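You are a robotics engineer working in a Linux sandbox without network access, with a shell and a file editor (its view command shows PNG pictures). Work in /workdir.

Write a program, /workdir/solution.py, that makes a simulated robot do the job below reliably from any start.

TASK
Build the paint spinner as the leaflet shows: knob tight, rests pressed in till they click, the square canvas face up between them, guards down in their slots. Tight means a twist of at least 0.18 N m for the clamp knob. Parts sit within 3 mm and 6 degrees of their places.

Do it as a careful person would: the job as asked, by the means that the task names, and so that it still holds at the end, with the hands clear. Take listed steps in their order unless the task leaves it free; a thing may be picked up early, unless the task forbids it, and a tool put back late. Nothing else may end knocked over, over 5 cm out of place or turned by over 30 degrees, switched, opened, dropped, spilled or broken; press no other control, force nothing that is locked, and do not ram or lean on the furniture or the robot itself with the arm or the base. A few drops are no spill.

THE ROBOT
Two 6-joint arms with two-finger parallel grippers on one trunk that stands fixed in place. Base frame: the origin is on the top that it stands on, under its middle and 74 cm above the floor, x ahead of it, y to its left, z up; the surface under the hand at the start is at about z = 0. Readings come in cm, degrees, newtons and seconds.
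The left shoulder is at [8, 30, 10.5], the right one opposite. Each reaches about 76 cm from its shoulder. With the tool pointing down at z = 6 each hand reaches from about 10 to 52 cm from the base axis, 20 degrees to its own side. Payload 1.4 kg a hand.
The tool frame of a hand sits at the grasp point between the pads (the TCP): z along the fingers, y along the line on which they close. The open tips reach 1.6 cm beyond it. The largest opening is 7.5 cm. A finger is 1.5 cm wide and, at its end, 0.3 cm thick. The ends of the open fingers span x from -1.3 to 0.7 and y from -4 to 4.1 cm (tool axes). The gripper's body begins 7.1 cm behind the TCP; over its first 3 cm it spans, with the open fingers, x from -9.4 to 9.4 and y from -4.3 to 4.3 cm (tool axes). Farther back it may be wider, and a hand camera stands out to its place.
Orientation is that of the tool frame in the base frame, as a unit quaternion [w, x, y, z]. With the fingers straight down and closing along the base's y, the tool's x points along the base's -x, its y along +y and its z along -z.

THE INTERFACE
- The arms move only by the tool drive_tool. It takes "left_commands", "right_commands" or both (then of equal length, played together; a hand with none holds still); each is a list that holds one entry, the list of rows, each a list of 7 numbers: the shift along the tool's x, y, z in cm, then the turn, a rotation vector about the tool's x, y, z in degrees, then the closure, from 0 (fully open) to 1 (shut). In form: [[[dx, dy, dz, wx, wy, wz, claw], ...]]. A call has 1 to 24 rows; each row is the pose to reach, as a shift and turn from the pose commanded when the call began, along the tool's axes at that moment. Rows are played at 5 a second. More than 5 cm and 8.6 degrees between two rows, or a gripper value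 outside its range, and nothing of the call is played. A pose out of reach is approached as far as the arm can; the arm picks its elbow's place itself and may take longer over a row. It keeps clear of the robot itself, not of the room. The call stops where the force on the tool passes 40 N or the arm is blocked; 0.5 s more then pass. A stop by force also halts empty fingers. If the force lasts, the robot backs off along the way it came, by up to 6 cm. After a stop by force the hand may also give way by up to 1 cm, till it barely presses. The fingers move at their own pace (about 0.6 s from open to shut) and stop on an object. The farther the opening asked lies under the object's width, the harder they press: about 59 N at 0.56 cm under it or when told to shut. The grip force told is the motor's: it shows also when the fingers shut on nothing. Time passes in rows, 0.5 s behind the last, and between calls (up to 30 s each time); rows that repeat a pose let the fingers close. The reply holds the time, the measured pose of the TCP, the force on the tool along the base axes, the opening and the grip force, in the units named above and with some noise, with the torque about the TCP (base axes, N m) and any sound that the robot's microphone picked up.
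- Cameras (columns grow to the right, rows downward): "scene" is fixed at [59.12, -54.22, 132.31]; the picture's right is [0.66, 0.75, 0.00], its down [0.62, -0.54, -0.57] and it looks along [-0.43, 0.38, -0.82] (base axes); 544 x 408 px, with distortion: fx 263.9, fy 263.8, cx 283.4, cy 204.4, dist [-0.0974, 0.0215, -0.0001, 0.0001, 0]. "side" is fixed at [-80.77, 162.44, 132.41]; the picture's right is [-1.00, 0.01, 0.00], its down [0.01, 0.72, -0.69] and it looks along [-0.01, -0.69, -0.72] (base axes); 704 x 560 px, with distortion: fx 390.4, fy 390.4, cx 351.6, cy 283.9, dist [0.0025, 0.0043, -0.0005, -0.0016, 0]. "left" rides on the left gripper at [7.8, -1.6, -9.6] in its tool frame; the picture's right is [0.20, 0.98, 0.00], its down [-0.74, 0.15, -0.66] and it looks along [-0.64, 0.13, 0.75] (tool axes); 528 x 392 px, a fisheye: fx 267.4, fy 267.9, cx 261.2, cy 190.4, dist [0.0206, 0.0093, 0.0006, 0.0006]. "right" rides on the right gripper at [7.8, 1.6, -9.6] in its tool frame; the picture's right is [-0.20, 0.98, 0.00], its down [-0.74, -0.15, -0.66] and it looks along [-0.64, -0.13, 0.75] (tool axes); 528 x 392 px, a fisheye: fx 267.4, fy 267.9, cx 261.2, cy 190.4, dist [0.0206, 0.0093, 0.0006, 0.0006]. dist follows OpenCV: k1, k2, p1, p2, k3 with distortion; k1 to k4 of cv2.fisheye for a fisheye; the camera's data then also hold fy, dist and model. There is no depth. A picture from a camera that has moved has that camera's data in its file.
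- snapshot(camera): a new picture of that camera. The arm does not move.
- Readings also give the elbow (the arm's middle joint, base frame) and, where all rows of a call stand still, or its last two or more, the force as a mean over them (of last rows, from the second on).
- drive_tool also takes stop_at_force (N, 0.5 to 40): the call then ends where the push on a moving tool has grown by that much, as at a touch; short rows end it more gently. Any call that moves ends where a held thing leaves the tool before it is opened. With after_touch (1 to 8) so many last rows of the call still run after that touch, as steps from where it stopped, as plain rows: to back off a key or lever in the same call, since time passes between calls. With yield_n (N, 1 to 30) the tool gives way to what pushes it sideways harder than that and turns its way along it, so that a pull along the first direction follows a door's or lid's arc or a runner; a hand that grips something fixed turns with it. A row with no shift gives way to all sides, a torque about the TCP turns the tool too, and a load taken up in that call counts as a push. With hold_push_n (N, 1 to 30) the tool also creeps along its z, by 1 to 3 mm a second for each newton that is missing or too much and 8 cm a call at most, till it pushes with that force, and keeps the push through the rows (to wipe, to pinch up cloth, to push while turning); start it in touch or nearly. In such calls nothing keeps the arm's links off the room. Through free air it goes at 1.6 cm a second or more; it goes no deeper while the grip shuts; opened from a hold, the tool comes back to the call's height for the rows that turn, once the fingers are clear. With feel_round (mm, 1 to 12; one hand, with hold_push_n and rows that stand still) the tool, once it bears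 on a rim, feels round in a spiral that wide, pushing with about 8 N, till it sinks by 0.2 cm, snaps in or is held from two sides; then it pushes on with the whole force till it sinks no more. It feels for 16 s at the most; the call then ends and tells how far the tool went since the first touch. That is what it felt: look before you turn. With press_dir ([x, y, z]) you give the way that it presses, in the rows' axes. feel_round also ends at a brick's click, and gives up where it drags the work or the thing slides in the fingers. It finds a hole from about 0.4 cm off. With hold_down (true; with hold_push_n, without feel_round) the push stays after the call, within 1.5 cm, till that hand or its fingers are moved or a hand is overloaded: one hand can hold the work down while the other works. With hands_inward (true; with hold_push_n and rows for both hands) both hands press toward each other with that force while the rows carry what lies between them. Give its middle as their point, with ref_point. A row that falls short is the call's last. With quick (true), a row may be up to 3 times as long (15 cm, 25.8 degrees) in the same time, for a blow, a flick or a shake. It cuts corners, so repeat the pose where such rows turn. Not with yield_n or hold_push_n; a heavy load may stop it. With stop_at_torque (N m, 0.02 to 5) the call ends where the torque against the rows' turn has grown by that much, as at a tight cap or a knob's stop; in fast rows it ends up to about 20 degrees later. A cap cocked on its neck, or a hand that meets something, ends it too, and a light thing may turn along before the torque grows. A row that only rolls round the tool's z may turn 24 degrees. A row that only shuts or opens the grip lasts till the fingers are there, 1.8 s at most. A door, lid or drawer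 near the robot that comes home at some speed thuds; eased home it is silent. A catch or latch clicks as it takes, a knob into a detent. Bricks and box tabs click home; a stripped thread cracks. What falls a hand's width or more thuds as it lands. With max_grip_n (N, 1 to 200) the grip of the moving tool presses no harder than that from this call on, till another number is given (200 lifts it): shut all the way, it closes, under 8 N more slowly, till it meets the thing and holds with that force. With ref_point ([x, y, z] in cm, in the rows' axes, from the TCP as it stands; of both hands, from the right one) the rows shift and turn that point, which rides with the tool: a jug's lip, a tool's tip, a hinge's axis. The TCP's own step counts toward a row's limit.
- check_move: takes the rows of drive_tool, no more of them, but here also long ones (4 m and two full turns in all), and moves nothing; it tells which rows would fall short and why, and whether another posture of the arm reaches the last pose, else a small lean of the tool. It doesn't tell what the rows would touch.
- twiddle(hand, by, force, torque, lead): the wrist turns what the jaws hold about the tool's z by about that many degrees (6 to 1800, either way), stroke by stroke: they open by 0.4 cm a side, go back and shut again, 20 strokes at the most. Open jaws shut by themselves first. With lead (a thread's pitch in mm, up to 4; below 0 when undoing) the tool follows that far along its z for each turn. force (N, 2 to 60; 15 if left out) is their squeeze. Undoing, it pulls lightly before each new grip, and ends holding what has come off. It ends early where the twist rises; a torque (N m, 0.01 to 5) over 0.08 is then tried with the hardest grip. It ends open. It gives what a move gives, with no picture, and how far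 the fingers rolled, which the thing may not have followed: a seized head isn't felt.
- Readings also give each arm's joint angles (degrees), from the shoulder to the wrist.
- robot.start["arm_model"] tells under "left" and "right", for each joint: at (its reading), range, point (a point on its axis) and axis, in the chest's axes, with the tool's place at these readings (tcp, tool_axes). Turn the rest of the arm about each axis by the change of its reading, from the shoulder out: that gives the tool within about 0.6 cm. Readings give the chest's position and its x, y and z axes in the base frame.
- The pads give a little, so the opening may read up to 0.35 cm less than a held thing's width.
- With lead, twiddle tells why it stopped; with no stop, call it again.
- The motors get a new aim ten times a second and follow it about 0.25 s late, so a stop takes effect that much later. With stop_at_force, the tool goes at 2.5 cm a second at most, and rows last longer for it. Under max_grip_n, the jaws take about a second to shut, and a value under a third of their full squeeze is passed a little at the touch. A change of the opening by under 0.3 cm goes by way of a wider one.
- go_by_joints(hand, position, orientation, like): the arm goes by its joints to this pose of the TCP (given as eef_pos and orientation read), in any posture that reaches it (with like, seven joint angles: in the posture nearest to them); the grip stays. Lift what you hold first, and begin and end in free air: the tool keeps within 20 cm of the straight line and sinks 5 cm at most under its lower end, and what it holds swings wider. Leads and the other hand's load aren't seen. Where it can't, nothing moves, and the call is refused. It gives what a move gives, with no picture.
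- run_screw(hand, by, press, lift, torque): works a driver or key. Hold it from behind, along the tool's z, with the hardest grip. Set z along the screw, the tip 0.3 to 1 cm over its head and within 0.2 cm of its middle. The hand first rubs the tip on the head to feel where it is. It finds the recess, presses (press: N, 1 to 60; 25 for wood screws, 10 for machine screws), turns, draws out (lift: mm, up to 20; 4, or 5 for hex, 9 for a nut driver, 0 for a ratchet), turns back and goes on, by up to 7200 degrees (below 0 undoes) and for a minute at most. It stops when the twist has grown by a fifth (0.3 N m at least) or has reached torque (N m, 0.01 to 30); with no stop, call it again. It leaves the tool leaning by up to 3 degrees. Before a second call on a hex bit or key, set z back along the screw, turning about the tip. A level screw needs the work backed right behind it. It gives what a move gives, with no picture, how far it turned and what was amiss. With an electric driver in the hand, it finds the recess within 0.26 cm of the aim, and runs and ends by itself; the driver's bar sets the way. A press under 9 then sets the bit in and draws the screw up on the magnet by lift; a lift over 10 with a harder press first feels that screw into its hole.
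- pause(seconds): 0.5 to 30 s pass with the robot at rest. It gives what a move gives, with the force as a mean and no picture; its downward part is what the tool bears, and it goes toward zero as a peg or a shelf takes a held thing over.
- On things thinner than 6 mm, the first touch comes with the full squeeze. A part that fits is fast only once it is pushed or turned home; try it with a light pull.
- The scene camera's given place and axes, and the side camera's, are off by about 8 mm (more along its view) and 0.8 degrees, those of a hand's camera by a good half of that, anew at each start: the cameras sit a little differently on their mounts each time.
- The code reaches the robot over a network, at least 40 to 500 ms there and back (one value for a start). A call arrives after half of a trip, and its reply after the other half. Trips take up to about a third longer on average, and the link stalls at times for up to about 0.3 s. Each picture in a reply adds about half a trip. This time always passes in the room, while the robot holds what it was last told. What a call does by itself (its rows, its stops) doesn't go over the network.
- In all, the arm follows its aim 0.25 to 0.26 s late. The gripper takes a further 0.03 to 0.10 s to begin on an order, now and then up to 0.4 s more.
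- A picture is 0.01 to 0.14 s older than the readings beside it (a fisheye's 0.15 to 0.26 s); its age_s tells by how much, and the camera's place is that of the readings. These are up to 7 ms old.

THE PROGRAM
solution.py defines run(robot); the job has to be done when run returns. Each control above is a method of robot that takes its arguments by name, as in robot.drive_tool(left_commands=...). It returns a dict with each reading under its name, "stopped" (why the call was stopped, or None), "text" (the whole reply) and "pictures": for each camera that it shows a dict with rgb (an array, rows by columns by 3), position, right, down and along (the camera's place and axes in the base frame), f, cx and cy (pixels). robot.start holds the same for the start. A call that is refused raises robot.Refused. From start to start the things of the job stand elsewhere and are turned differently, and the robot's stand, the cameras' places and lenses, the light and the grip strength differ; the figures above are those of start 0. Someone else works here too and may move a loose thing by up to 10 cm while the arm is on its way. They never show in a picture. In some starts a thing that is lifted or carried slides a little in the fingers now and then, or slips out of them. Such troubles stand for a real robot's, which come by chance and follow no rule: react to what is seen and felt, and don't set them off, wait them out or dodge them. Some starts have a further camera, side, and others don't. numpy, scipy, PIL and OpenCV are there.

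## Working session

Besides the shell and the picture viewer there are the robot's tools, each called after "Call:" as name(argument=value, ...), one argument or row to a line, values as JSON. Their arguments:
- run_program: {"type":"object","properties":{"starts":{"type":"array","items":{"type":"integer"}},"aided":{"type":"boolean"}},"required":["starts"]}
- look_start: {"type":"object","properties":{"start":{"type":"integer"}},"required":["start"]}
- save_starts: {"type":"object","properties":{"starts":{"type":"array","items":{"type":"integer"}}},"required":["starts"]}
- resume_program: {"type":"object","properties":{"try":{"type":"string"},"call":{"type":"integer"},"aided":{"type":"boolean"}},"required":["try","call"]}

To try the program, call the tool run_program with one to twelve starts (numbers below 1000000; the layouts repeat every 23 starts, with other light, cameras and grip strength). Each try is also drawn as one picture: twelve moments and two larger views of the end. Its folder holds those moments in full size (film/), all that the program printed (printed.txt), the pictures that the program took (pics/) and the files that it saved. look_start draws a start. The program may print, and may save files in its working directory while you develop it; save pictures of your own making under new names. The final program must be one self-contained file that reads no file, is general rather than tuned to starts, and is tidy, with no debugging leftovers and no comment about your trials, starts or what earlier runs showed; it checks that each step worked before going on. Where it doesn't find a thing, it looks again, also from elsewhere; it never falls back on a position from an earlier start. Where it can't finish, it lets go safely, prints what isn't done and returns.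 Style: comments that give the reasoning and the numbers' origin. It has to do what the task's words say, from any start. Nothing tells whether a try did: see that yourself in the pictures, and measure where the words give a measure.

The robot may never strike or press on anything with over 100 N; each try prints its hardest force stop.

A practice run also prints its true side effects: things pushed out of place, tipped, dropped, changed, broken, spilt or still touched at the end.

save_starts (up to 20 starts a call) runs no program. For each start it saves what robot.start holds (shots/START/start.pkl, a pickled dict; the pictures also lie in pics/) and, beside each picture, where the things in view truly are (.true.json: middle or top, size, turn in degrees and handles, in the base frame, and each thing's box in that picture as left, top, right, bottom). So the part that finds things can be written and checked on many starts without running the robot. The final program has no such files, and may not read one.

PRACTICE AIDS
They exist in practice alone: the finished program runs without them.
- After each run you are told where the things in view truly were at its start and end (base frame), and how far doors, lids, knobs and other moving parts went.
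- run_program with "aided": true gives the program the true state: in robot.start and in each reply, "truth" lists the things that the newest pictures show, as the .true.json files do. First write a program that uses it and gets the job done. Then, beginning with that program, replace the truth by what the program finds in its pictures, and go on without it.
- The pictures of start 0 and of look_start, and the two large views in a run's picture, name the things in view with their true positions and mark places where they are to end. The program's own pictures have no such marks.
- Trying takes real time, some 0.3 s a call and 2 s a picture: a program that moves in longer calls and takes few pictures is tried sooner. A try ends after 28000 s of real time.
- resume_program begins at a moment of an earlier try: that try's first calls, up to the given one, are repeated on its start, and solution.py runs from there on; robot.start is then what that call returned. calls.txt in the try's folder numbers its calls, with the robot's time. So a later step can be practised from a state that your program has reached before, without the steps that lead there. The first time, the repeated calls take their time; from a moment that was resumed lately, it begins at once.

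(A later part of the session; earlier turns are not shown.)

```bash
cd /workdir; head -c 26000 dev/src/70_build.py
```

```text
# ---------------------------------------------------------------- building

class Builder(Hands):
    """The leaflet's steps."""

    def steps(self):
        bearing, spacer = BEARING.size[2], SPACER.size[2]
        on_pin = [("lower bearing", BEARING, SEAT_Z), ("spacer", SPACER, SEAT_Z + bearing),
                  ("upper bearing", BEARING, SEAT_Z + bearing + spacer), ("hub", HUB, HUB_Z)]
        return ([(name, functools.partial(self.plan_round, kind, z, PIN_TOP), self.insert) for name, kind, z in on_pin]
                + [("black arm", self.plan_black_arm, self.insert), ("orange arm", self.plan_orange_arm, self.insert),
                   # The knob slips 6 mm over the stud before its thread takes.
                   ("knob", functools.partial(self.plan_round, KNOB, STUD_TOP - 0.6, STUD_TOP), self.screw_on)]
                + [(f"rest {n}", self.plan_rest, self.press_in) for n in (1, 2, 3, 4)]
                + [("canvas", self.plan_canvas, self.lay_canvas)]
                + [(f"guard {n}", self.plan_guard, self.slot_in) for n in (1, 2, 3, 4)])

    def install(self, plan, finish):
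        """One step: takes a part, puts it in and looks whether it sits right. After a mishap it begins anew."""
        troubles, before = ["it does not stay in its place"], len(self.built(*KINDS))
        for _ in range(10):
            hold = None
            try:
                hold = plan()
                note('==', hold.thing.name, hold.arm.hand, hold.cost, hold.taking[:3, 2], hold.taking[:3, 3], hold.opening, hold.seat and rel(self, hold.goal))
                self.reach_for(hold)
                if not (hold.seat and hold.seat.is_final):
                    # The pictures at hand would go on showing the part where it was.
                    self.views = []
                if not hold.seat:
                    self.drag(hold)
                    continue
                self.take(hold)
                self.carry(hold)
                (finish if hold.seat.is_final else self.set_down)(hold)
                self.let_go(hold)
                self.free_helper()
                if hold.seat.is_final:
                    self.confirm(hold)
            except MISHAPS as trouble:
                note('TROUBLE', repr(trouble), '' if isinstance(trouble, Trouble) else _tb.format_exc())
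                self.recover(hold, trouble)
                troubles.append(str(trouble))
                if not hold and troubles.count(str(trouble)) > 2:
                    break
            if len(self.built(*KINDS)) > before:
                return
        raise Trouble(troubles[-1])

    def recover(self, hold, trouble):
        """Empties the hands, draws them back, and looks at what has become of the part."""
        self.free_helper()
        if not hold:
            return
        arm, is_lost = hold.arm, isinstance(trouble, Lost)
        if len(arm.load) and not is_lost:
            try:
                self.put_back(hold)
            except Trouble:
                is_lost = True
                with contextlib.suppress(Trouble):
                    self.check_grip(hold)
                    arm.straight(shift(-hold.pose[2, 3] * UP) @ arm.tool(arm.aim), 0.5, 1, stop_at_force=8)
        arm.load, last_held = NO_LOAD, arm.tool()[:3, 3]
        with contextlib.suppress(Trouble):
            arm.grip(min(hold.opening, arm.width + 1))
            arm.retreat(3.5)
            arm.retreat(0, 5)
        hold.thing.is_sure &= isinstance(trouble, OutOfReach)
        if is_lost:
            self.put(hold.thing, None)
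            self.look_again(np.array([hold.source[:3, 3], last_held]))
        # A part may slip from a good grasp too, so that counts only half against it.
        for thing in self.things:
            if thing.kind is hold.kind and norm(thing.pose[:3, 3] - hold.source[:3, 3]) < 1:
                thing.bad_grasps = hold.thing.bad_grasps + [hold.source @ hold.taking] * (1 if is_lost else 2)

    def confirm(self, hold):
        """A part counts as built in when the cameras find it in its place. If they don't at once, they look
        from elsewhere, and at last all round."""
        thing = hold.thing
        thing.is_built_in = True
        views = self.look_at_base(hold.arm)
        for least in (0.45, 0.35, 0.25):
            self.sight_cross(views, self.arms)
            home = thing.pose
            pose, score = self.fit_built(thing, home, views, self.arms)
            note('confirm', thing.name, score, rel(self, pose), tell(thing.kind))
            # The smaller a part, the less its outline tells of its tilt. A canvas caught on a pin slants by 3 degrees or more.
            is_level = tilt(pose) < (2.7 if thing.kind is CANVAS else 3 + 25 / thing.kind.size.max())
            if score > least - 0.15 * (thing.kind is SPACER) and norm((pose - home)[:3, 3]) < 0.7 and is_level:
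                return
            if least > 0.3:
                views = [self.anchored(view) for view in self.look_closely(thing, 2)]
        if score > 0.55:
            # It is plainly seen to sit wrong, so it is to be taken anew from there.
            thing.is_built_in, thing.is_sure = False, True
            return self.put(thing, pose)
        self.put(thing, None)
        self.look_again(np.array([thing.middle, hold.source[:3, 3]]))
        for found in self.loose(thing.kind):
            found.is_built_in = norm(found.middle - thing.middle) < 0.6

    def plan_way(self, thing, seat):
        """A hold that brings a thing into its seat or, where there is none, one that makes way for that."""
        direct, drag = functools.partial(self.plan_hold, thing, seat), functools.partial(self.plan_drag, thing)
        move = functools.partial(self.plan_move, thing, seat.frame @ seat.places[seat.costs.argmin()])
        fair = (6 if thing.kind.is_round else 12) + 3 * thing.times_moved
        # How near to itself the robot goes is known to half a cm. Asking for too much only makes it stop short.
        for caution, plan, bearable in ((0.3, direct, fair), (-0.1, direct, fair), (0.3, move, fair + tilt(thing.pose) / 10),
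                                        (0.3, drag, 9), (-0.2, drag, 12), (-0.5, direct, 99), (-0.5, move, 99), (-0.5, drag, 99)):
            self.left.caution = self.right.caution = caution
            hold = plan()
            if hold and hold.cost < bearable:
                thing.is_sure = plan is direct
                thing.times_moved += plan is not direct
                return hold
        # It may lie otherwise than was thought, or another of its kind may lie better.
        thing.is_sure, thing.score = False, 0
        raise Trouble(f"no hand can take the {thing.kind.name}")

    def room_for(self, thing, poses):
        """How far a thing would be from all others at each of these poses."""
        balls = thing.kind.balls()
        return (self.gap_at(place(poses, balls[:, :3]), thing, "bench", "tray") - balls[:, 3]).min(-1)

    def plan_move(self, thing, like):
        """A hold that lays a thing on a free spot where it can be taken anew: an arm before the robot and turned
        `like` a given pose, a round part in the tray. The bench stops the hand from turning a part that lies on its
        side by more than 70 degrees, but let go at a slant of up to 30 it rights itself. Or else it is left lying,
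        with its top toward the robot."""
        if thing.kind.is_round:
            slants = [slant for slant in (-110, -90, -30, -20, 0, 20, 30, 90, 110) if abs(slant) < tilt(thing.pose) + 12]
            spots = np.vstack([place(self.base, grid([-5, 5], [-5, 5], [TRAY_Z])), grid([22], [-12, -4, 4, 12], [0])])
            spot, yaw, slant = grid(range(len(spots)), range(0, 360, 30), slants).astype(int).T
            places = thing.kind.resting(spots[spot], yaw, slant)
            costs = np.abs(slant) / 18 + 1.5 * places[:, 0, 2] * (np.abs(slant) > 45) + (spot > 3)
        else:
            x, y, yaw = grid([17, 21, 25], range(-24, 13, 6), range(0, 360, 30)).T
            places = upright(np.c_[x, y, 0 * x], yaw)
            costs = np.abs(wrap(yaw - heading(like[:3, 0]), 180)) / 20
        gaps = self.room_for(thing, places)
        seat = Seat(self, None, inverse(self.base) @ places[gaps > 1.4], 1, (costs + 3 * ramp(gaps, 4, 1.4))[gaps > 1.4], False)
        if len(seat.places):
            return self.plan_hold(thing, seat) or not thing.kind.pins and self.plan_hold(thing, seat, by_faces=True)

    def plan_drag(self, thing):
        """A hold without a seat, for a part that the fingers cannot get round: it is to be drawn 6 cm away from its
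        neighbours and the robot's feet. One that lies on its side would roll, unless that is along its axis."""
        ways, draw = place(turn(2, np.arange(0, 360, 15)), [6, 0, 0]), self.rng.uniform
        gaps = self.room_for(thing, shift(ways * np.linspace(0.2, 1, 5)[:, None, None]) @ thing.pose)
        feet = cdist(thing.middle + ways, [arm.foot for arm in self.arms]).min(1)
        way = ways[(gaps.clip(max=2.5).mean(0) + 2 * gaps.min(0).clip(max=0.5) + feet.clip(max=14)
                    + 0.4 * np.abs(ways @ thing.pose[:3, 2])).argmax()]
        above = thing.middle + np.outer(np.arange(0, 5, 0.05), UP)
        tip = above[self.solids[thing.name].distance(above) < 0.4][-1]
        if tilt(thing.pose) < 55:
            tip = place(thing.pose, 2 * thing.kind.middle) + 0.3 * UP
        # Flat tips slide off. With the hand leant, their front corner is lowest and hooks into the part's bore.
        yaws = draw(-180, 180, 3000)
        tools = shift(tip) @ hand_down(yaws, draw(12, 60, 3000), yaws + draw(-50, 50, 3000)) @ shift([-0.45, 0, -1.55])
        series = np.stack([tools, tools @ shift(-3 * UP), *(shift(step) @ tools for step in (way / 4, way / 2, way, way + 3 * UP))], 1)
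        costs = np.array([self.strain(arm, series, 0.1, [thing.name]) + 16 * (1 + tools[:, 2, :3] @ unit(np.array([1, 0, 2])))
                          for arm in self.arms])
        i, j = np.unravel_index(costs.argmin(), costs.shape)
        return Hold(self.arms[i], thing, thing.pose, [0] + [inverse(thing.pose) @ tools[j]] * 3, 0.1, way, None, None, costs[i, j])

    # Bearings, spacer, hub and arms

    def plan_round(self, kind, z, top):
        return self.plan_way(self.find(kind), Seat(self, None, shift(z * UP) @ symmetries(kind), top - z))

    def plan_black_arm(self):
        """It may lie at any turn, so one is chosen at which the orange arm is easy to lay across it."""
        black, orange = self.find(BLACK_ARM), self.find(ORANGE_ARM)
        places = upright(ARM_Z * UP, np.arange(0, 360, 15))
        holds = [self.plan_hold(orange, Seat(self, None, spot @ turn(2, [90, 270]), 2)) for spot in places[:12]]
        costs = [hold.cost if hold else 8 for hold in holds]
        return self.plan_way(black, Seat(self, None, places, STUD_TOP - ARM_Z, costs * 2))

    def plan_orange_arm(self):
        seat = Seat(self, self.built(BLACK_ARM)[0], upright(ARM_Z * UP, [90, 270]), STUD_TOP - ARM_Z - MOUTH[ORANGE_ARM])
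        return self.plan_way(self.find(ORANGE_ARM), seat)

    # The knob

    @staticmethod
    def can_turn_knob(arm, q):
        is_free = room_in_joints(q) > 3
        if is_free.any():
            is_free[is_free] = arm.clearance(q[is_free], 4.4, NO_LOAD, ("hub", "black", "orange", "knob", "other arm")) > 0.7
        return is_free

    def knob_stroke(self, arm, knob, holdings):
        """The longest clockwise turn of the knob that the arm can make with any of these grips, as tool poses."""
        tools = knob @ turn(2, np.arange(355, -180, -5))[None] @ holdings[:, None]
        q = arm.joints_for(tools)
        is_free = self.can_turn_knob(arm, q)
        strokes = [(i, first, min(first + 34, run.stop)) for i, row in enumerate(is_free)
                   for (run,) in ndimage.find_objects(ndimage.label(row)[0]) for first in range(run.start, run.stop)]
        i, first, last = max(strokes, key=lambda s: s[2] - s[1] - np.ptp(q[s[0], s[1]:s[2], :5], axis=0).sum() / 40
                             - np.abs(q[s[0], s[1]:s[2], 5]).max() / 40)
        return tools[i, first:last]

    def block_cross(self, arm, sweep):
        """The hub spins freely, so the free hand's shut fingers go down between two arms of the cross.
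        It leans far out, to stay clear of the other arm in all the postures of `sweep`."""
        draw, count = self.rng.uniform, 4000
        around = draw(-180, 180, count)
        tips = place(self.base @ turn(2, around), [7, 0, ARM_Z + 0.45])
        inward = heading(self.base[:3, 3] - tips)
        tools = shift(tips) @ hand_down(draw(-180, 180, count), draw(30, 75, count), inward + draw(-50, 50, count)) @ shift(-0.7 * UP)
        series = np.stack([tools, tools @ shift(-2 * UP), tools @ shift(-5 * UP)], 1)
        q = arm.joints_for(series)
        good = np.flatnonzero(room_in_joints(q).min(1) > 3)[:400]
        gaps = arm.clearance(q[good], 0.1, ignore=["other arm"]).min(1)
        good, gaps = good[gaps > 0.6], gaps[gaps > 0.6]
        if not len(good):
            raise Trouble("the free hand cannot reach the cross")
        own, own_radii = arm.balls(q[good][:, ::2], 0.1)
        apart = np.min([arm.other.gap_to(own, own_radii, posture) for posture in sweep], (0, 2))
        best = (np.minimum(gaps, 1.5) + np.minimum(apart, 3) - np.abs(q[good, 0] - arm.q).max(1) / 300).argmax()
        note('block', len(good), gaps[best], apart[best], q[good[best], 0])
        arm.travel(q[good[best], 2], 0.1, 2)
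        arm.is_busy = True
        arm.straight(tools[good[best]], 1.2, 2)
        arm.settle(tools[good[best]], UP)

    def free_helper(self):
        """The hand that has kept the cross still lets go of it."""
        for arm in self.arms:
            if arm.is_busy:
                arm.is_busy = False
                if arm.width > 1:
                    arm.ease()
                    arm.grip(4.2)
                arm.retreat(4.5)

    def screw_on(self, hold):
        """Runs the knob down its 6.4 turns, stroke by stroke, and then twists it tight. Until it clamps the arms,
        only the friction of a 12 N push (8 mm too deep) keeps the hub from turning along."""
        self.insert(hold)
        arm, knob = hold.arm, upright(hold.pose[:3, 3])
        first = knob @ turn(2, -np.arange(0, 170, 5)) @ inverse(knob) @ arm.tool(arm.aim)
        first = first[:max(2, np.minimum.accumulate(self.can_turn_knob(arm, arm.joints_for(first))).sum())]
        stroke = self.knob_stroke(arm, knob, side_grasps(KNOB, range(-12, 37, 6))[1])
        note('stroke', len(first), len(stroke), stroke[0][:3, 2], arm.joints_for(stroke[[0, -1]]))
        sweep = arm.joints_for(np.vstack([first[::3], stroke[::3], stroke[-1:]]))
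        self.block_cross(arm.other, sweep)
        arm.load, turned, overdue, is_down = NO_LOAD, 0, 3200, False
        while turned < 7000:
            if turned > overdue and not arm.reply["stopped"]:
                # The cross must have got past the other hand.
                overdue += 900
                self.free_helper()
                self.sight_cross(self.look_at_base(arm), self.arms)
                self.block_cross(arm.other, sweep)
            tools = shift(-min(PITCH * turned / 360, 0.8) * UP) @ (stroke if turned else first)
            if turned:
                self.regrip_knob(arm, tools)
            rows = arm.joints_for(shift(-0.8 * UP) @ tools)
            turned += 5 * (len(tools) - 1)
            if is_down:
                # Friction puts the torque reading out by 0.1 N m, and part of the twist is lost under
                # the knob, so it is taken to 0.4 N m for the 0.18 that are asked.
                for row in rows[1:]:
                    arm.follow([row], 1, 0)
                    note(' twist', sense(arm), tell(KNOB, BLACK_ARM, HUB))
                    if abs(arm.torque[2]) > 0.4:
                        return arm.ease()
            else:
                # Near the end the strokes are slower, so that the stop does not come too late.
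                stride = 3 if turned < 1900 else 2
                is_down = arm.follow(np.vstack([rows[1::stride], rows[-1]]), 0, 0, stop_at_torque=0.15, quick=True)
            note(' turned', turned, arm.tool()[2, 3], sense(arm), tell(KNOB, BLACK_ARM, HUB))
        raise Trouble("the knob does not come tight")

    def regrip_knob(self, arm, tools):
        """Takes the push off, opens, rolls back along a stroke and shuts again."""
        if arm.reply["stopped"]:
            arm.grip(4.4)
            arm.retreat(2.5)
        else:
            arm.follow([arm.joints_for(shift(0.8 * UP) @ arm.tool(arm.aim))] * 3, 0, [0, 0, 4.4])
        back = arm.joints_for(tools[::-1])
        back = back[np.abs(back[:, 5] - arm.aim[5]).argmin():]
        rows = np.vstack([back[1::3], back[-1], back[-1], back[-1]])
        arm.follow(rows, 0, np.r_[np.full(len(rows) - 1, 4.4), 0], quick=True, max_grip_n=30)

    def turn_cross(self, angle):
        """Turns the finished cross by its knob."""
        if not angle:
            return
        holdings = (symmetries(KNOB)[:, None] @ side_grasps(KNOB, range(-12, 37, 6))[1]).reshape(-1, 1, 4, 4)
        arc = turn(2, np.linspace(0, angle, int(abs(angle) / 7) + 3))
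        back = shift(-3 * UP)

        def knob():
            return upright([*self.built(ORANGE_ARM)[0].pose[:2, 3], KNOB_Z])

        costs = []
        for arm in self.arms:
            start, end = knob() @ holdings, knob() @ arc[-1] @ holdings
            costs.append(self.strain(arm, np.hstack([start, start @ back]), 4.8)
                         + self.strain(arm, np.hstack([knob() @ arc[::4] @ holdings, end, end @ back]), 4.8,
                                       ("black", "orange", "rest")))
        i, j = np.unravel_index(np.argmin(costs), np.shape(costs))
        if np.isinf(costs[i][j]):
            if abs(angle) < 30:
                raise Trouble("no hand can turn the cross")
            return self.turn_cross(angle / 2) or self.turn_cross(angle / 2)
        arm = self.arms[i]
        self.grip_cross(arm, lambda: knob() @ holdings[j, 0], 15)
        arm.follow(arm.paced(arm.joints_for(knob() @ arc @ holdings[j, 0]), 2), 1)
        self.spin(angle)
        self.free_helper()

    def grip_cross(self, arm, tool, force):
        """Grips the cross at the pose that the function `tool` gives, after a last look at how it stands."""
        arm.travel(arm.joints_for(tool() @ shift(-3 * UP)), 4.8, 3, [arm.joints_for(tool())])
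        planned = tool()
        self.sight_cross(self.look_at_base(arm), self.arms)
        if norm((tool() - planned)[:3, 3]) > 1.5:
            raise Trouble("the cross does not stand as it did")
        arm.is_busy = True
        arm.straight(tool(), 0.7, 2)
        arm.settle(tool(), UP)
        if not 2.2 < arm.grip(0, force) < 3.4:
            raise Trouble(f"the fingers shut to {arm.width} cm on the cross")
        note('cross gripped', arm.hand, sense(arm), tell(ORANGE_ARM))

    # The rests

    def has_rest(self, pose):
        return any(norm(rest.pose[:3, 3] - pose[:3, 3]) < 2 for rest in self.built(REST))

    def steadying(self, number):
        """Tool poses that grip the cross at its hole of this number: by the rest there, or by the arm's end."""
        hole = self.holes()[number][2]
        sides = upright((0.1 if self.has_rest(hole) else -1.4) * UP, [[0], [180]])
        return (hole @ sides @ side_grasps(REST, range(-36, 49, 6))[1]).reshape(-1, 4, 4)

    def plan_rest(self):
        """The cross spins at a touch, and the hub tips by 15 degrees on its bearings if one end is pushed down.
        So the cross is turned till one hand can hold the end opposite a free hole for the other."""
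        rest, options, tried = self.find(REST), [], []
        for angle in range(-180, 180, 15):
            self.spin(angle)
            for helper, (number, (_, _, hole)) in itertools.product(self.arms, enumerate(self.holes())):
                away = hole[:3, 0] @ unit(hole[:3, 3] - helper.foot)
                if away > 0.2 and not self.has_rest(hole):
                    tools = self.steadying(number ^ 1)[:, None]
                    costs = self.strain(helper, tools @ shift(np.outer([0, -1.5, -3], UP)), 4.8) + 3 * tools[:, 0, 2, 2]
                    cost = costs.min() - 2 * away + bool(angle) + abs(angle) / 200 + norm(rest.middle - helper.other.foot) / 8
                    options.append((cost, angle, number, costs.argmin(), helper))
            self.spin(-angle)
        for cost, angle, number, grasp, helper in sorted(options, key=lambda option: option[0]):
            if cost + 0.5 >= min([np.inf] + [option[0] for option in tried]):
                break
            self.spin(angle)
            present, helper.q, helper.is_busy = helper.q, helper.joints_for(self.steadying(number ^ 1)[grasp]), True
            hold = self.plan_hold(rest, self.rest_seat(number), [helper.other])
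            helper.q, helper.is_busy = present, False
            self.spin(-angle)
            if hold:
                tried.append((cost + hold.cost, angle, number, grasp, hold))
        if not tried:
            raise Trouble("no hand can bring a rest to the cross")
        cost, angle, number, grasp, hold = min(tried, key=lambda option: option[0])
        note('steady', len(tried), cost, angle, number, grasp)
        self.turn_cross(angle)
        self.grip_cross(hold.arm.other, lambda: self.steadying(number ^ 1)[grasp], 50)
        return self.plan_hold(rest, hold.seat, [hold.arm]) or hold

    def rest_seat(self, number):
        carrier, end, _ = self.holes()[number]
        return Seat(self, carrier, turn(2, end) @ shift([HOLE_AT, 0, KNOB_Z]) @ symmetries(REST), -MOUTH[REST])

    def bear_down(self, force, has_sunk=False):
        """Both hands push straight down with this force, at the same time."""
        rows = {}
        for arm in self.arms:
            arm.aim = arm.q if has_sunk else arm.aim
            goal = arm.aim + FRICTION * arm.last_way + arm.pushing(-force * UP)
            rows.update(arm.rows(np.linspace(arm.command, goal, 5)[[1, 2, 3, 4, 4, 4]], [0] * 6))
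        self.right.drive(**rows)
        note('bear', force, *[(sense(arm), (arm.tool() - arm.tool(arm.aim))[:3, 3]) for arm in self.arms], tell(ORANGE_ARM, REST))

    def sight_peg(self, hold):
        """One camera cannot tell how far from it the rest is, except while the peg stands on the arm:
        then it is where its line of sight meets the arm's top. Returns the level way of that line."""
        carrier, view = hold.seat.carrier, hold.arm.look()
        self.sight_held(hold, [view])
        seen, score = self.fit_built(carrier, carrier.pose, [view], [hold.arm, hold.solid])
        eye, peg, middle = place(inverse(seen), np.array([view.eye, place(hold.pose, hold.mouth), place(hold.pose, REST.middle)]))
        peg += (middle - eye) * (carrier.kind.size[2] - peg[2]) / (middle - eye)[2]
        error = place(carrier.pose, peg) - place(hold.pose, hold.mouth)
        note('peg', score, peg, error, tell(carrier.kind, REST))
        if score > 0.3 and norm(error) < 1.5:
            hold.in_tool = inverse(hold.arm.tool()) @ shift(error) @ hold.pose
        return unit((hold.pose[:3, 3] - view.eye) * [1, 1, 0])

    def press_in(self, hold):
        """Feels the peg into its hole and presses till it clicks, while the other hand balances the cross.
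        Feeling makes up for 2.5 mm. If the peg misses again and again, it is aimed short or long."""
        arm = hold.arm
        self.hover(hold)
        arm.heard_click = False
        for aside in (0, 0, 0.3, -0.3, 0, 0.45, -0.45, 0, 0):
            self.slide(hold, hold.seat.depth - 0.1)
            self.bear_down(7)
            is_in = arm.heard_click or self.feel(hold, 8) or arm.reply["stopped"]
            for force in (11, 17, 23) if is_in else ():
                self.bear_down(force, True)
                if arm.heard_click:
                    return self.bear_down(0, True)
            self.check_grip(hold)
            self.bear_down(5)
            ahead = self.sight_peg(hold)
            self.bear_down(0)
            arm.straight(shift(UP) @ arm.tool(arm.aim), 0.5, 2)
            arm.accept_position()
            hold.in_tool = inverse(arm.tool()) @ shift(aside * ahead) @ hold.pose
            self.bring(hold, hold.seat.depth + 0.55)
        raise Trouble("the rest does not click")

    # Canvas and guards

    def plan_canvas(self):
        """The canvas is held by an edge with a nearly level hand, so the cross is turned to suit that hand."""
        canvas, options = self.find(CANVAS), []
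        seat = Seat(self, self.built(ORANGE_ARM)[0], shift(CANVAS_Z * UP) @ symmetries(CANVAS), 1.2)
        for angle in [0] if norm((canvas.pose - self.base)[:2, 3]) < BASE_HALF else range(-40, 50, 10):
            self.spin(angle)
            hold = self.plan_hold(canvas, seat)
            options.append((hold.cost + 0.3 * bool(angle) if hold else np.inf, angle))
            self.spin(-angle)
        note('canvas', options)
        self.turn_cross(min(options)[1])
        hold = self.plan_hold(canvas, seat)
        if not hold:
            raise Trouble("no hand can take the canvas")
        return hold

    def lay_canvas(self, hold):
        """The far edge goes down between the pins first. Then the hand sinks as it opens, and the canvas lies flat."""
        arm = hold.arm
        self.hover(hold)
        self.slide(hold, -0.15)
        raised = place(hold.pose, hold.holding[:3, 3])[2] - hold.holding[2, 3] - CANVAS_Z
        arm.grip(hold.width + 0.5)
        arm.straight(shift(-max(raised, 0.05) * UP) @ arm.tool(arm.aim), 0.25, 1)

    def plan_guard(self):
        """The wrists' stops leave few ways into the far slots, and guards in the stand or in other slots bar some.
        So the whole series of moves is searched, best first. A guard may go on from one slot to another,
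        by another grip or the other hand."""
        self.find(GUARD)
      
```

```bash
cd /workdir; tail -c +26001 dev/src/70_build.py
```

```text
  guards = [thing for thing in self.things if thing.kind is GUARD]
        slots = turn(2, [0, 90, 180, 270]) @ upright([SLOT_AT, 0, TRAY_Z], 90)
        places = np.array([*self.base @ slots, *(guard.pose for guard in guards)])
        start = tuple(int(np.argmax(norm((places - guard.pose)[:, :3, 3]) < 1.5)) for guard in guards)

        def arrange(state):
            for guard, number in zip(guards, state):
                guard.is_built_in = number < 4
                self.put(guard, places[number])

        queue, seen, first_moves = [(0, start, 0, None)], set(), {}
        while queue:
            cost, state, _, first = heapq.heappop(queue)
            first_moves.setdefault(sum(number < 4 for number in state), first)
            if max(state) < 4:
                break
            if frozenset(state) not in seen:
                seen.add(frozenset(state))
                arrange(state)
                for i, slot in itertools.product(range(len(guards)), set(range(4)) - set(state)):
                    then = state[:i] + (slot,) + state[i + 1:]
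                    seat = Seat(self, None, slots[slot] @ symmetries(GUARD), POST_TOP - TRAY_Z)
                    hold = frozenset(then) not in seen and self.plan_hold(guards[i], seat)
                    if hold:
                        heapq.heappush(queue, (cost + hold.cost + (3 if state[i] < 4 else -5), then, len(seen), first or hold))
        arrange(start)
        note('guards', start, state, len(seen))
        if len(first_moves) == 1:
            raise Trouble("no hand can bring a guard to a free slot")
        return first_moves[max(first_moves)]

    @staticmethod
    def has_followed(hold, slack):
        """Whether both lower corners of a guard have gone down with the command. If one has not, the guard
        is circled on it, by 9 mm along and 6 mm across. The wrist takes up half of that, at under 3 N, which leaves
        the base standing."""
        arm, corners = hold.arm, place(hold.in_tool, GUARD_CORNERS)
        tool, radii = arm.tool(arm.aim), np.r_[np.linspace(0.3, 0.9, 17), 0.4, 0]

        def lag():
            note(' lag', place(arm.tool() - tool, corners)[:, 2], sense(arm), tell(GUARD))
            return place(arm.tool() - tool, corners)[:, 2].max()

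        if lag() > slack:
            circles = place(turn(2, 45 * np.arange(len(radii))), [1, 0, 0]) * np.outer(radii, [1, 0.65, 0]) @ hold.goal[:3, :3].T
            arm.follow(arm.joints_for(shift(circles) @ tool), 1)
        return lag() < slack

    def slot_in(self, hold):
        """Lowers a guard by stages. If one end bore on its post, a long push would not end by force:
        the wrist would give way and the guard would swing down between the posts."""
        arm, depth = hold.arm, hold.seat.depth
        for attempt in range(6):
            self.hover(hold, 0.55)
            for deep in (0.6, 1.4, 3, depth - 0.2):
                if deep < 2:
                    self.slide(hold, depth - deep)
                else:
                    self.aim(hold)
                    corners = place(inverse(hold.goal) @ hold.pose, GUARD_CORNERS)
                    if tilt(hold.pose) > 3.5 or np.abs(corners[:, 1]).max() > 0.75:
                        break
                    arm.straight(hold.tool_at(depth - deep), 0.5, 2)
                if not self.has_followed(hold, 0.25 + 0.1 * deep):
                    break
            else:
                return self.set_down(hold)
            arm.straight(shift((deep + 2) * UP) @ arm.tool(arm.aim), 0.7, 2)
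            arm.accept_position()
            self.post_watcher(hold, attempt % 2)
        raise Trouble("the guard does not go into its slots")


def run(robot):
    builder = Builder(robot)
    steps = builder.steps()
    try:
        builder.survey()
        while steps:
            builder.install(*steps[0][1:])
            checkpoint('done ' + steps[0][0], builder)
            steps.pop(0)
    except (*MISHAPS, robot.Refused) as trouble:
        print(f"Stopped: {trouble}. Not done: {', '.join(name for name, *_ in steps)}.")
    for arm in sorted(builder.arms, key=lambda arm: -arm.tool()[2, 3]):
        try:
            arm.park()
        except (Trouble, robot.Refused) as trouble:
            print(f"The {arm.hand} arm is not parked: {trouble}.")
```

```bash
cd /workdir; cat dev/src/60_hands.py
```

```text
# ---------------------------------------------------------------- handling

# The last 2.8 cm of a finger's gripping face, as points (x, z) of the tool frame.
PAD = grid(np.arange(-3, 0.56, 0.05), np.arange(-1.2, 1.61, 0.05))
PAD = PAD[PAD[:, 0] > -0.72 - 0.89 * (1.4 - PAD[:, 1]).clip(0)]
# How far the fingers reach down a part's sides: to 1.5 mm and more above its underside.
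BITE = {BEARING: 0.66, SPACER: 1.1, HUB: 1.9, BLACK_ARM: 0.95, ORANGE_ARM: 0.95, KNOB: 1.4, REST: 1.25, GUARD: 2.6}
# From how far the hand comes in, and goes out, along its fingers.
APPROACH = {CANVAS: 4.6, GUARD: 4.0}
# Room for a part that slides out along the fingers while it is carried.
SLIDE = 2.0
# The height of the point that meets the pin or the hole first.
MOUTH = {ORANGE_ARM: 0.6, REST: -0.9}


def symmetries(kind):
    return turn(2, np.arange(0, 360, 15 if kind.is_round else 360 / kind.turns))


def side_grasps(kind, leans=range(-84, 91, 6)):
    """Tool poses that grip a part across its y axis, and what speaks against each. The tool may
    lean about that axis, since the wrist's stop rules out an upright tool far from the shoulder."""
    options = []
    # An arm is held beside its notch, where the other arm is to lie, best with the notch in view.
    places = {0: 0} if kind.is_round else {3: 0, 4.5: 0.4, 6.2: 1, 7.5: 2, -3.4: 1.5, -5.5: 2, -7.4: 3}
    if kind is GUARD:
        places = {x: (x / 7) ** 2 for x in np.arange(-9.6, 9.7, 1.6)}
    # The less the tool leans, the more steeply its camera looks on a rest, and the better it tells its place.
    best_lean, leeway = {REST: (-6, 22), GUARD: (6, 45)}.get(kind, (6, 22))
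    for lean in leans:
        tool = hand_down(0, lean)
        pad = PAD @ tool[:3, [0, 2]].T
        low = pad[:, 2].min()
        offset = [-pad[pad[:, 2] < low + BITE[kind], 0].mean(), 0, kind.size[2] - BITE[kind] - low]
        if kind.is_round and not -36 <= lean <= 48:
            offset = kind.middle - place(tool, [-0.15, 0, 1.6 - 0.22 * kind.size[0]])
        options += [(shift([x, 0, 0]) @ shift(offset) @ tool, cost + ((lean - best_lean) / leeway) ** 2)
                    for x, cost in places.items()]
    tools, costs = map(np.array, zip(*options))
    return kind.size[1], tools, tools, tools, costs


def face_grasps(kind):
    """A disc that stands on its rim may also be gripped by its two faces."""
    around, side = grid(range(0, 360, 15), [-90, 90]).T
    tools = shift(kind.middle) @ turn(2, around) @ turn(0, side) @ shift([0.15, 0, -1.1])
    return kind.size[2], tools, tools, tools, np.zeros(len(tools))


def all_grasps(thing, by_faces):
    """The width gripped, the tool's poses before the grip, in it and after it, and the costs."""
    if thing.kind is CANVAS:
        return canvas_grasps()
    if by_faces:
        return face_grasps(thing.kind)
    return side_grasps(thing.kind, range(-180, 180, 10)) if tilt(thing.pose) > 60 else side_grasps(thing.kind)


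def canvas_grasps():
    """The canvas is wider than the hand opens, so it is gripped by its thickness, beside the middle
    of an edge, where a rest will be. Near the bench the hand has to dip; the canvas then tips by as
    much when the fingers shut. Where it has to dip over the rests too, the far edge is set down first."""
    options = []
    for side, (along, slant), roll, dip, last_dip in itertools.product(
            (-1, 1), [(4, -15), (4, 0), (4.2, 15), (4.6, 30), (5.1, 45)], (-90, 90), range(4, 25, 4), (0, 2.5, 5, 8)):
        at = upright([-5.1, side * along, 0.9], -side * slant)
        taking, holding, leaving = (at @ hand_down(0, 90 - d) @ turn(2, roll) @ shift([0.6, 0, -0.3]) for d in (dip, 0, last_dip))
        options.append((taking, holding, leaving, (dip / 12) ** 2 + (last_dip / 4) ** 2))
    return CANVAS.size[2], *map(np.array, zip(*options))


class Seat:
    """Where a part may end: `places` in the frame of the bench under its `carrier` (a built-in thing, or else
    the base), what speaks against each, and the `depth` that it slides down from where it first meets it."""

    def __init__(self, bench, carrier, places, depth, costs=0.0, is_final=True):
        self.bench, self.carrier, self.places, self.depth = bench, carrier, places.reshape(-1, 4, 4), depth
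        self.costs, self.is_final = np.zeros(len(self.places)) + costs, is_final

    @property
    def frame(self):
        return flattened(self.carrier.pose) if self.carrier else self.bench.base


class Hold:
    """How a part is to be taken and where to, and then how it sits in the hand. `taking`, `holding` and
    `leaving` are the tool's poses relative to the part before the grip, in it and after it."""

    def __init__(self, arm, thing, source, grasp, opening, way_out, seat, spot, cost):
        self.arm, self.thing, self.kind, self.source = arm, thing, thing.kind, source
        self.width, self.taking, self.holding, self.leaving = grasp
        self.opening, self.way_out, self.seat, self.spot, self.cost = opening, way_out, seat, spot, cost
        self.in_tool = inverse(self.holding)
        self.in_camera = inverse(arm.mount()) @ self.in_tool
        self.mouth, self.misses = MOUTH.get(self.kind, 0) * UP, -1

    @property
    def pose(self):
        return self.arm.tool() @ self.in_tool

    @property
    def solid(self):
        return Solid(self.pose @ shift(self.kind.middle), self.kind.size / 2 + 0.1)

    @property
    def goal(self):
        """The part's pose when the fingers are to open. If it is tipped, its lowest edge is on the seat."""
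        tipped = self.leaving @ inverse(self.holding)
        return self.seat.frame @ self.spot @ shift(np.abs(tipped[2, :2] * self.kind.size[:2]).max() / 2 * UP - tipped[2, 3] * UP) @ tipped

    @property
    def height(self):
        return place(self.pose, self.mouth)[2] - place(self.goal, self.mouth)[2]

    def tool_at(self, height):
        return shift(height * UP) @ self.goal @ inverse(self.in_tool)


class Hands(Bench):
    """Takes parts up, carries them and brings them over their places."""

    def strain(self, arm, tools, opening, ignore=()):
        """What speaks against each series of tool poses: joints near their stops, things near the
        hand. At a series' first pose the fingertips may just touch the ground."""
        q = arm.joints_for(tools)
        room = np.minimum(room_in_joints(q), np.nan_to_num(q[..., 2] - STRAIGHT)).min(-1)
        costs, good = np.full(room.shape, np.inf), np.flatnonzero(room > 2)
        for first in range(0, len(good), 200):
            some = good[first:first + 200]
            gaps = arm.clearance(q.reshape(room.size, -1, 6)[some], opening, NO_LOAD, ["clutter", *ignore],
                                 None if arm.other.is_busy else arm.other.parked)
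            at_first, later = gaps[:, 0], gaps[:, 1:].min(1)
            costs.flat[some] = np.where(np.minimum(at_first + 0.15, later) > 0.05,
                                        3 * ramp(later, 0.7, 0) ** 2 + 4 * ramp(at_first, 0.05, -0.1), np.inf)
        return costs + 2 * ramp(room, 9, 2) ** 2 + (np.nan_to_num(q[..., 0, 4:] / [80, 200]) ** 2).sum(-1)

    def gap_at(self, points, thing, *ignore):
        """How far points are from all but one thing."""
        return np.min([solid.distance(points) for name, solid in self.solids.items()
                       if not name.startswith((thing.name, "clutter", *ignore))], 0)

    def way_out(self, thing):
        """The shift that frees a part: straight up, or aslant from under an overhang."""
        if thing.kind is GUARD:
            return ((POST_TOP - 0.3 if thing.is_built_in else 4.5) + SLIDE) * UP
        balls, lift = thing.kind.balls(), 3.0
        ways = np.array([UP] + [hand_down(0, 180 - slant, yaw)[:3, 2] for slant, yaw in grid([30, 55], range(0, 360, 30))])
        points = place(thing.pose, balls[:, :3]) + ways[:, None, None] * lift * np.array([0.55, 0.8, 1])[:, None, None]
        gaps = (self.gap_at(points, thing, "stand") - balls[:, 3]).min((1, 2))
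        return lift * ways[0 if gaps[0] > 0.35 else gaps.argmax()]

    def plan_hold(self, thing, seat, arms=None, by_faces=False):
        """The best way to take a thing so that the same hand can lower it into its seat, or None."""
        kind, best, back = thing.kind, None, shift(-APPROACH.get(thing.kind, 3.0) / 2 * UP)
        width, taking, holding, leaving, costs = all_grasps(thing, by_faces)
        sources, way_out = thing.pose @ symmetries(kind), self.way_out(thing)
        if kind.reversible and tilt(thing.pose) > 60:
            sources = np.vstack([sources, kind.turned_over(sources)])
        for arm in arms or (self.right, self.left):
            at = seat.frame @ seat.places[:, None] @ leaving
            series = [at, shift(0.6 * UP) @ at, at @ back @ back, shift((seat.depth + 2.5) * UP) @ at]
            placing = self.strain(arm, np.stack(series, 2), width + 1, [thing.name]) + seat.costs[:, None]
            # The right hand does the work where it can, so that the left one is free to watch.
            later = placing.min(0) + (costs if seat.is_final else 0.15 * costs.clip(max=12)) + (arm is self.left and kind is not GUARD)
            usable = np.flatnonzero(later < min(later.min() + 9, best.cost if best else np.inf))
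            for spare, cost in ((2.2, 0), (1.1, 0.6), (0.6, 2)) if len(usable) else ():
                if best and best.cost < later.min() + cost:
                    break
                at = sources[:, None] @ taking[usable]
                series = [at, shift(0.6 * UP * (kind is not CANVAS)) @ at, at @ back, at @ back @ back]
                total = self.strain(arm, np.stack(series, 2), width + spare) + later[usable] + cost
                for tool in thing.bad_grasps:
                    total += 2.5 * ramp(norm((at - tool)[..., :3, :3]).max(-1), 0.7, 0.2)
                top, eyes = place(thing.pose, 2 * kind.middle), (at @ arm.mount())[..., :3, 3]
                total += 2 * np.any([solid.hides(top, eyes) for solid in self.screens(thing.name)], 0)
                good = np.isfinite(total)
                # A finger's side may brush a neighbour, but its tip must not come down on one.
                tips = place(at[good], grid([-0.7, 0.55], np.array([-1, 1]) * (width + spare + 0.7) / 2, [1.5]))
                total[good] += 12 * ramp(self.gap_at(tips + 0.6 * UP, thing).min(-1), 0.65, 0.1) ** 2
                lifted = shift(np.outer([0, 0.2, 0.6, 1], way_out)) @ at[good][:, None]
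                total[good] += 0.5 * self.strain(arm, lifted, width - 0.3, [thing.name])
                i, j = np.unravel_index(total.argmin(), total.shape)
                if total[i, j] < (best.cost if best else np.inf):
                    k = usable[j]
                    best = Hold(arm, thing, sources[i], (width, taking[k], holding[k], leaving[k]), width + spare, way_out,
                                seat, seat.places[placing[:, k].argmin()], total[i, j])
        return best

    def sight_loose(self, hold, reach):
        """Where the part lies as this hand's camera sees it, which cancels the errors of the hand's pose.
        One that is hidden, as a bearing's face is when seen edge on, is taken to lie where it was last seen."""
        kind, view, screens = close_up(hold.kind), hold.arm.look(), self.screens(hold.thing.name)
        traced = trace(kind, hold.source, view, 1, screens)
        is_edge_on = kind is BEARING and abs(unit(place(inverse(hold.source), view.eye) - kind.middle)[2]) < 0.3
        if traced is None or traced[-1] < 0.25 * kind.is_round or is_edge_on:
            return
        slant = 0.02 if tilt(hold.source) < 5 else 2
        spread = [0.5, 0.5, 0.15 if slant < 1 else 0.5, slant + (kind is GUARD_FACE), slant, 0.01 if kind.is_round else 3]
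        starts = around(hold.source, reach)
        # The camera looks along a guard, so it cannot tell where that is lengthwise.
        if kind is GUARD_FACE:
            starts, spread[0] = hold.source @ shift(np.outer([0, -reach, reach], [0, 1, 0])), 0.12
        pose, score = best_of(kind, starts, [view], spread, screens, 0.62 if kind is GUARD_FACE else 0.8)
        # One picture tells little of the distance, so the part is slid along the line of sight to its known height.
        sight = place(pose, kind.middle) - view.eye
        if slant > 1:
            pose = shift(sight * (place(hold.source, kind.middle) - view.eye - sight)[2] / sight[2]) @ pose
        note('sight', kind.name, score, pose[:3, 3] - hold.source[:3, 3])
        if score < (0.36 if kind is HUB_BODY else 0.28):
            raise Lost(f"the {kind.name} is no longer where it was")
        hold.source = pose

    def reach_for(self, hold):
        """Brings the fingers round a part, steering by the hand's own camera."""
        arm, kind = hold.arm, hold.kind
        tool = hold.source @ hold.taking
        arm.travel(arm.joints_for(tool @ shift(-APPROACH.get(kind, 3.0) * UP)), hold.opening, 3, [arm.joints_for(tool)])
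        self.sight_loose(hold, 0.5)
        for _ in range(3):
            tool = hold.source @ hold.taking
            if arm.straight(tool, 0.7, 3, stop_at_force=22):
                raise Trouble(f"the fingers meet something beside the {kind.name}")
            arm.settle(tool, UP)
            self.sight_loose(hold, 0.25)
            miss = place(inverse(hold.source) @ arm.tool(), UP) - place(hold.taking, UP)
            if norm(miss * [0.4 if kind is GUARD else 1, 1, 1]) < 0.25:
                break

    def drag(self, hold):
        """Presses the corner of the shut fingertips on a part and draws it along."""
        arm = hold.arm
        for way in (0 * UP, hold.way_out):
            arm.straight(shift(way) @ arm.tool(arm.aim), 0.4, 2, hold_push_n=4, press_dir=arm.down)
            note('drag', sense(arm), arm.tool()[:3, 3], [t['centre'] for t in REC.last_truth if t['name'] == TN[hold.kind.name]])
        self.put(hold.thing, shift(hold.way_out) @ hold.source)
        arm.retreat(0, 3)

    def take(self, hold):
        arm, kind = hold.arm, hold.kind
        found = inverse(hold.source) @ arm.tool()
        if kind is CANVAS:
            arm.straight(shift(-8 * hold.taking[2, 2] * UP) @ arm.tool(arm.aim), 0.4, 2, 0, max_grip_n=10)
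        if abs(arm.grip(0, 50) - hold.width + 0.1) > 0.4:
            raise Lost(f"the fingers shut to {arm.width} cm on the {kind.name}")
        # The pads centre the part and square it between them; along them it stays as it was found.
        off = untwist(inverse(hold.taking) @ found) * [1, 0, 1, 0, 1, 0]
        hold.in_tool = inverse(hold.holding @ twist(off))
        hold.in_camera = inverse(arm.mount()) @ hold.in_tool
        note('gripped', arm.width, off)
        self.put(hold.thing, None)
        hold.thing.is_built_in = False
        balls = kind.balls()
        arm.load = np.c_[place(hold.in_tool, balls[:, :3]), balls[:, 3]]
        if kind is GUARD:
            arm.load[1::2, 2] += SLIDE
        arm.straight(shift(hold.way_out) @ arm.tool(arm.aim), 0.8, 1)
        self.check_grip(hold)

    @staticmethod
    def check_grip(hold):
        if abs(hold.arm.width - hold.width + 0.1) > min(0.4, hold.width / 2):
            raise Lost(f"the {hold.kind.name} has slipped from the fingers")

    def look_at_base(self, arm, screens=()):
        """A picture from this hand and one from the other."""
        return [self.anchored(each.look(), screens) for each in (arm, arm.other)]

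    def anchored(self, view, screens=()):
        """Sets a picture's camera pose right by the marks on the tray or, where they are hidden, by the posts."""
        sighting = sight_base(view, self.base)
        if not sighting:
            guess = guess_base(view)
            sighting = guess is not None and sight_base(view, flattened(guess), (1, 0.5), 7)
        if sighting:
            seen, doubt, is_firm = view.pose @ sighting.seen, 0.04, sighting.marks >= 7
        else:
            screens = [*screens, *self.screens(("post", "rim")), view.arm.other]
            shown = (trace(POSTS, self.base, view, 1, screens) or [0])[-1]
            seen, score = best_of(POSTS, around(self.base, 0.8), [view], [0.25, 0.25, 0.15, 0.2, 0.2, 0.4], screens,
                                  0.55 if shown > 0.3 else -1)
            doubt, is_firm = 0.08, shown > 0.4 and score > 0.6
            note('anchor posts', view.arm.hand, shown, score)
            if shown < 0.08 or score < 0.5:
                view.doubt = 0.22
                return view
        off = place(seen, MARK_POINTS) - place(self.base, MARK_POINTS)
        note('anchor', view.arm.hand, sighting.marks if sighting else 0, off.mean(0))
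        if norm(off[:, :2]).max() > 0.9 and is_firm:
            self.move_base(seen)
        view.pose, view.doubt = self.base @ inverse(seen) @ view.pose, doubt
        return view

    def post_watcher(self, hold, anew=False):
        """Puts the free hand where its camera sees the held part past the other hand, and from another side
        than that does or, `anew`, than it did itself. It should see the tray's marks or the posts as well."""
        arm, is_guard = hold.arm.other, hold.kind is GUARD
        points = place(shift(-UP) @ hold.pose, grid([-10.8, 10.8], [0], [-2, 0.5, 4, 8, 12]) if is_guard
                       else self.rng.permutation(hold.kind.balls())[:16, :3])
        middle, screens = points.mean(0), self.screens() + [hold.arm]
        q, cameras = self.camera_postures(arm, middle, 24, 50, width=1.1 if is_guard else 0.45)
        q, cameras = np.vstack([arm.q, q]), np.vstack([[arm.tool() @ arm.mount()], cameras])
        sights = cameras[:, :3, 3] - middle
        merit = (2 * self.would_show(arm, cameras, points, screens).mean(1) - norm(sights) / 40
                 - np.abs(q - arm.q).max(1) / 600 - 2 * ramp(hold.arm.gap_to(*arm.balls(q)), 8, 3))
        sights = unit(sights)
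        if is_guard:
            posts = place(hold.goal, grid([-13, -9.9, 9.9, 13], [-1.8, 1.8], [3, 6.4]))
            merit += (1.5 * ramp(np.abs(sights @ hold.goal[:3, 1]), 0.1, 0.45)
                      + 2 * self.would_show(arm, cameras, posts, screens).mean(1))
        else:
            marks = place(self.base, MARK_POINTS)
            sharp = ramp(self.sharpness(self.narrow_view[arm], cameras, marks), 2.5, 5)
            merit += (norm(np.cross(sights, unit((hold.arm.tool() @ hold.arm.mount())[:3, 3] - middle))) - 0.7 * sights[:, 2] ** 2
                      + 1.2 * (sharp * self.would_show(arm, cameras, marks, screens)).mean(1))
        merit[0] += 0.35
        merit -= anew * ramp(sights @ sights[0], 0.8, 1)
        for best in np.argsort(-merit)[:2]:
            with contextlib.suppress(OutOfReach):
                return best and arm.travel(q[best], 0.5, 3)

    def fit_built(self, thing, pose, views, screens, reach=0.45, may_tip=True):
        """Fits a built-in part that may have shifted or turned a little from `pose`."""
        kind = close_up(thing.kind)
        screens = [*screens, *self.screens(kind.name), *(self.solids[other.name] for other in self.built(KNOB, REST)
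                                                         if other is not thing)]
        spread = [0.25, 0.25, *([0.2, 1, 1] if may_tip else [0.04, 0.3, 0.3]), 0.01 if kind.is_round else 5]
        return best_of(kind, around(pose, reach), views, spread, screens, 0.55 if reach else -1)

    def sight_held(self, hold, views):
        """Measures how the part sits in the hand; views[0] is that hand's own. Returns whether it was made out."""
        kind, start = close_up(hold.kind), views[0].pose @ hold.in_camera
        screens, across = self.screens() + [hold.arm], np.abs(hold.in_tool[1, :3])
        starts, is_found = [start], True
        spread = np.r_[0.25 - 0.12 * across, 1 + 3 * across] * [1, 1, 1, 1, 1, 0.01 if kind.is_round else 1]
        # A large part may have slid out along the fingers, or swung about the pads, and still be held.
        if kind is GUARD_FACE:
            found = seek_guard(start, views[1], screens)
            is_found = found is not None
            starts, spread = ([found], [0.4, 0.25, 0.4, 0.7, 2, 0.7]) if is_found else (starts, spread / 2)
        elif not kind.is_round:
            slides, swings = grid(np.arange(0, SLIDE if kind is CANVAS else 0.1, 0.6), [0, -7, 7]).T
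            starts = start @ inverse(hold.in_tool) @ shift(np.outer(slides, UP)) @ turn(1, swings) @ hold.in_tool
        pose, score = best_of(kind, starts, views, spread, screens, 0.62, (8, 5, 3, 2, 1.5))
        note('held', kind.name, score, untwist(inverse(start) @ pose), rel(self, pose), '' if is_found else 'UNSEEN', tell(hold.kind))
        hold.in_camera, hold.in_tool = inverse(views[0].pose) @ pose, inverse(hold.arm.tool()) @ pose
        return is_found and score > 0.25

    def bring(self, hold, height):
        """Moves the held part through free air till its mouth is exactly over its place."""
        hold.arm.straight(hold.tool_at(height), 0.7, 3)
        hold.arm.settle(hold.tool_at(height), place(hold.in_tool, hold.mouth))

    def slide(self, hold, height, step=0.4, **options):
        """Takes the held part straight down or up."""
        arm = hold.arm
        tool = arm.tool(arm.aim)
        way = place(hold.goal, hold.mouth) + height * UP - place(tool @ hold.in_tool, hold.mouth)
        stopped = arm.straight(shift(way) @ tool, step, 2, **options)
        note('slide', height, rel(self, hold.pose), sense(arm), tell(hold.kind))
        return stopped

    def move_cross(self, move):
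        """Notes that the cross has moved, with all that is on it."""
        for thing in self.built(BLACK_ARM, ORANGE_ARM, KNOB, REST, CANVAS):
            self.put(thing, move @ thing.pose)

    def spin(self, angle):
        axis = shift(self.built(ORANGE_ARM)[0].pose[:3, 3])
        self.move_cross(axis @ turn(2, angle) @ inverse(axis))

    def sight_cross(self, views, screens=()):
        """Follows the cross, which spins at a touch. The arm laid last shows best. The one under it
        lies square to it but for 2 degrees of play."""
        arms = self.built(ORANGE_ARM, BLACK_ARM) * (not self.built(CANVAS))
        for upper in arms[:1]:
            best, best_score = upper.pose, 0.3
            for angle in sorted(range(-88, 89, 8), key=abs):
                pose, score = self.fit_built(upper, upper.pose @ turn(2, angle), views, screens, 0 if angle else 0.45, False)
                if score - abs(angle) / 600 > best_score and norm((pose - self.base)[:2, 3]) < 0.9:
                    best, best_score = pose, score
                if best_score > 0.7 or self.left.is_busy or self.right.is_busy:
                    break
            note('cross', best_score, rel(self, best), tell(upper.kind))
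            self.move_cross(flattened(best) @ inverse(flattened(upper.pose)))
        for lower in arms[1:]:
            square = min(arms[0].pose @ turn(2, [90, 270]), key=lambda pose: np.abs(pose - lower.pose).sum())
            pose, score = self.fit_built(lower, square, views, screens, 0, False)
            off = untwist(inverse(square) @ pose)
            note('lower', score, rel(self, pose), tell(lower.kind))
            is_likely = score > 0.3 and norm(off[:2]) < 0.4 and abs(off[5]) < 3.5
            self.put(lower, shift(ARM_Z * UP) @ flattened(pose if is_likely else square))
        for rest in self.built(REST):
            self.put(rest, min(self.holes(), key=lambda hole: norm(hole[2][:3, 3] - rest.middle))[2])

    def holes(self):
        """The four places for rests: the arm, the turn to its end, and the pose there with x pointing outward."""
        return [(thing, end, flattened(thing.pose) @ turn(2, end) @ shift([HOLE_AT, 0, KNOB_Z]))
                for thing in self.built(ORANGE_ARM, BLACK_ARM) for end in (0, 180)]

    def carry(self, hold):
        """Carries the part over its place and posts the other hand to watch."""
        arm = hold.arm
        # A guard, which may have slid, is kept up to 1 cm higher where the wrist allows it.
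        q = arm.joints_for(hold.tool_at(hold.seat.depth + 2.5 + np.c_[[0, 0.5, 1]] * (hold.kind is GUARD)))
        arm.travel(q[arm.clearance(q, ignore=["other arm"]).argmax()], None, 2, [arm.joints_for(hold.tool_at(0))])
        self.check_grip(hold)
        if hold.seat.is_final and not arm.other.is_busy:
            self.post_watcher(hold)

    def aim(self, hold):
        """Measures where the held part is, and the cross if it goes there. A hand that holds the cross
        sees little, so the other then goes by its own picture alone, which shows both."""
        is_alone = hold.arm.other.is_busy
        views = [hold.arm.look()] if is_alone else self.look_at_base(hold.arm, [hold.solid])
        is_seen = self.sight_held(hold, views)
        if hold.seat.carrier and (is_alone or hold.height > hold.seat.depth + 1.3):
            self.sight_cross(views, [hold.arm, hold.solid])
        return is_seen or is_alone

    def hover(self, hold, gap=0.3):
        """Brings the part to `gap` over where it first meets its seat, measuring twice on the way. After
        two misses the measure is likely to be off again, so the part is aimed 2.5 mm to one side after another."""
        hold.misses += 1
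        for height in (1.8 * gap, gap):
            if not self.aim(hold):
                self.post_watcher(hold, True)
                self.aim(hold)
            hold.in_tool = hold.in_tool @ shift(place(turn(2, 120 * hold.misses), [0.25 * (hold.misses > 1), 0, 0]))
            self.bring(hold, hold.seat.depth + height)

    @staticmethod
    def feel(hold, width=4):
        """Has a part that bears on a rim feel round for its way in. Returns whether it sank."""
        arm, before = hold.arm, hold.height
        arm.send(np.array([arm.command] * 2), hold_push_n=7, feel_round=width, press_dir=arm.down)
        note('felt', hold.height - before, sense(arm), tell(hold.kind))
        return hold.height < before - 0.3

    def insert(self, hold):
        """Lowers the part into its seat. It first goes 5.5 mm in, which makes about 8 N if it bears on the rim
        instead. Arm and fingers give by more than their readings tell, so cameras and force judge which it is."""
        depth = hold.seat.depth
        for _ in range(5):
            self.hover(hold)
            self.slide(hold, depth - 0.55)
            self.aim(hold)
            is_free = hold.height < depth - 0.3 and hold.arm.force[2] < 4.5
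            for _ in range(3):
                if not (is_free or self.feel(hold) or hold.height < 0.25):
                    break
                self.slide(hold, -0.35, stop_at_force=12)
                if hold.height < 0.25:
                    return hold.arm.ease()
                is_free = False
            self.slide(hold, depth + 2, 0.7)
            hold.arm.accept_position()
        raise Trouble(f"the {hold.kind.name} does not go into its place")

    def set_down(self, hold):
        self.slide(hold, -0.25, 0.6, stop_at_force=10)
        hold.arm.ease()

    def let_go(self, hold):
        arm, kind = hold.arm, hold.kind
        arm.grip(hold.width + 1.2)
        arm.load = NO_LOAD
        self.put(hold.thing, hold.seat.frame @ hold.spot)
        arm.retreat(APPROACH.get(kind, 3.0))

    def put_back(self, hold):
        """Returns a part that is in the hand to where it was taken from."""
        hold.seat = Seat(self, None, inverse(self.base) @ hold.source, hold.way_out[2] - 2.5, is_final=False)
        hold.spot, hold.leaving = hold.seat.places[0], hold.taking
        hold.arm.travel(hold.arm.joints_for(hold.tool_at(hold.way_out[2])), None, 2)
        self.bring(hold, hold.way_out[2] - 1)
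        self.set_down(hold)
        self.let_go(hold)
```

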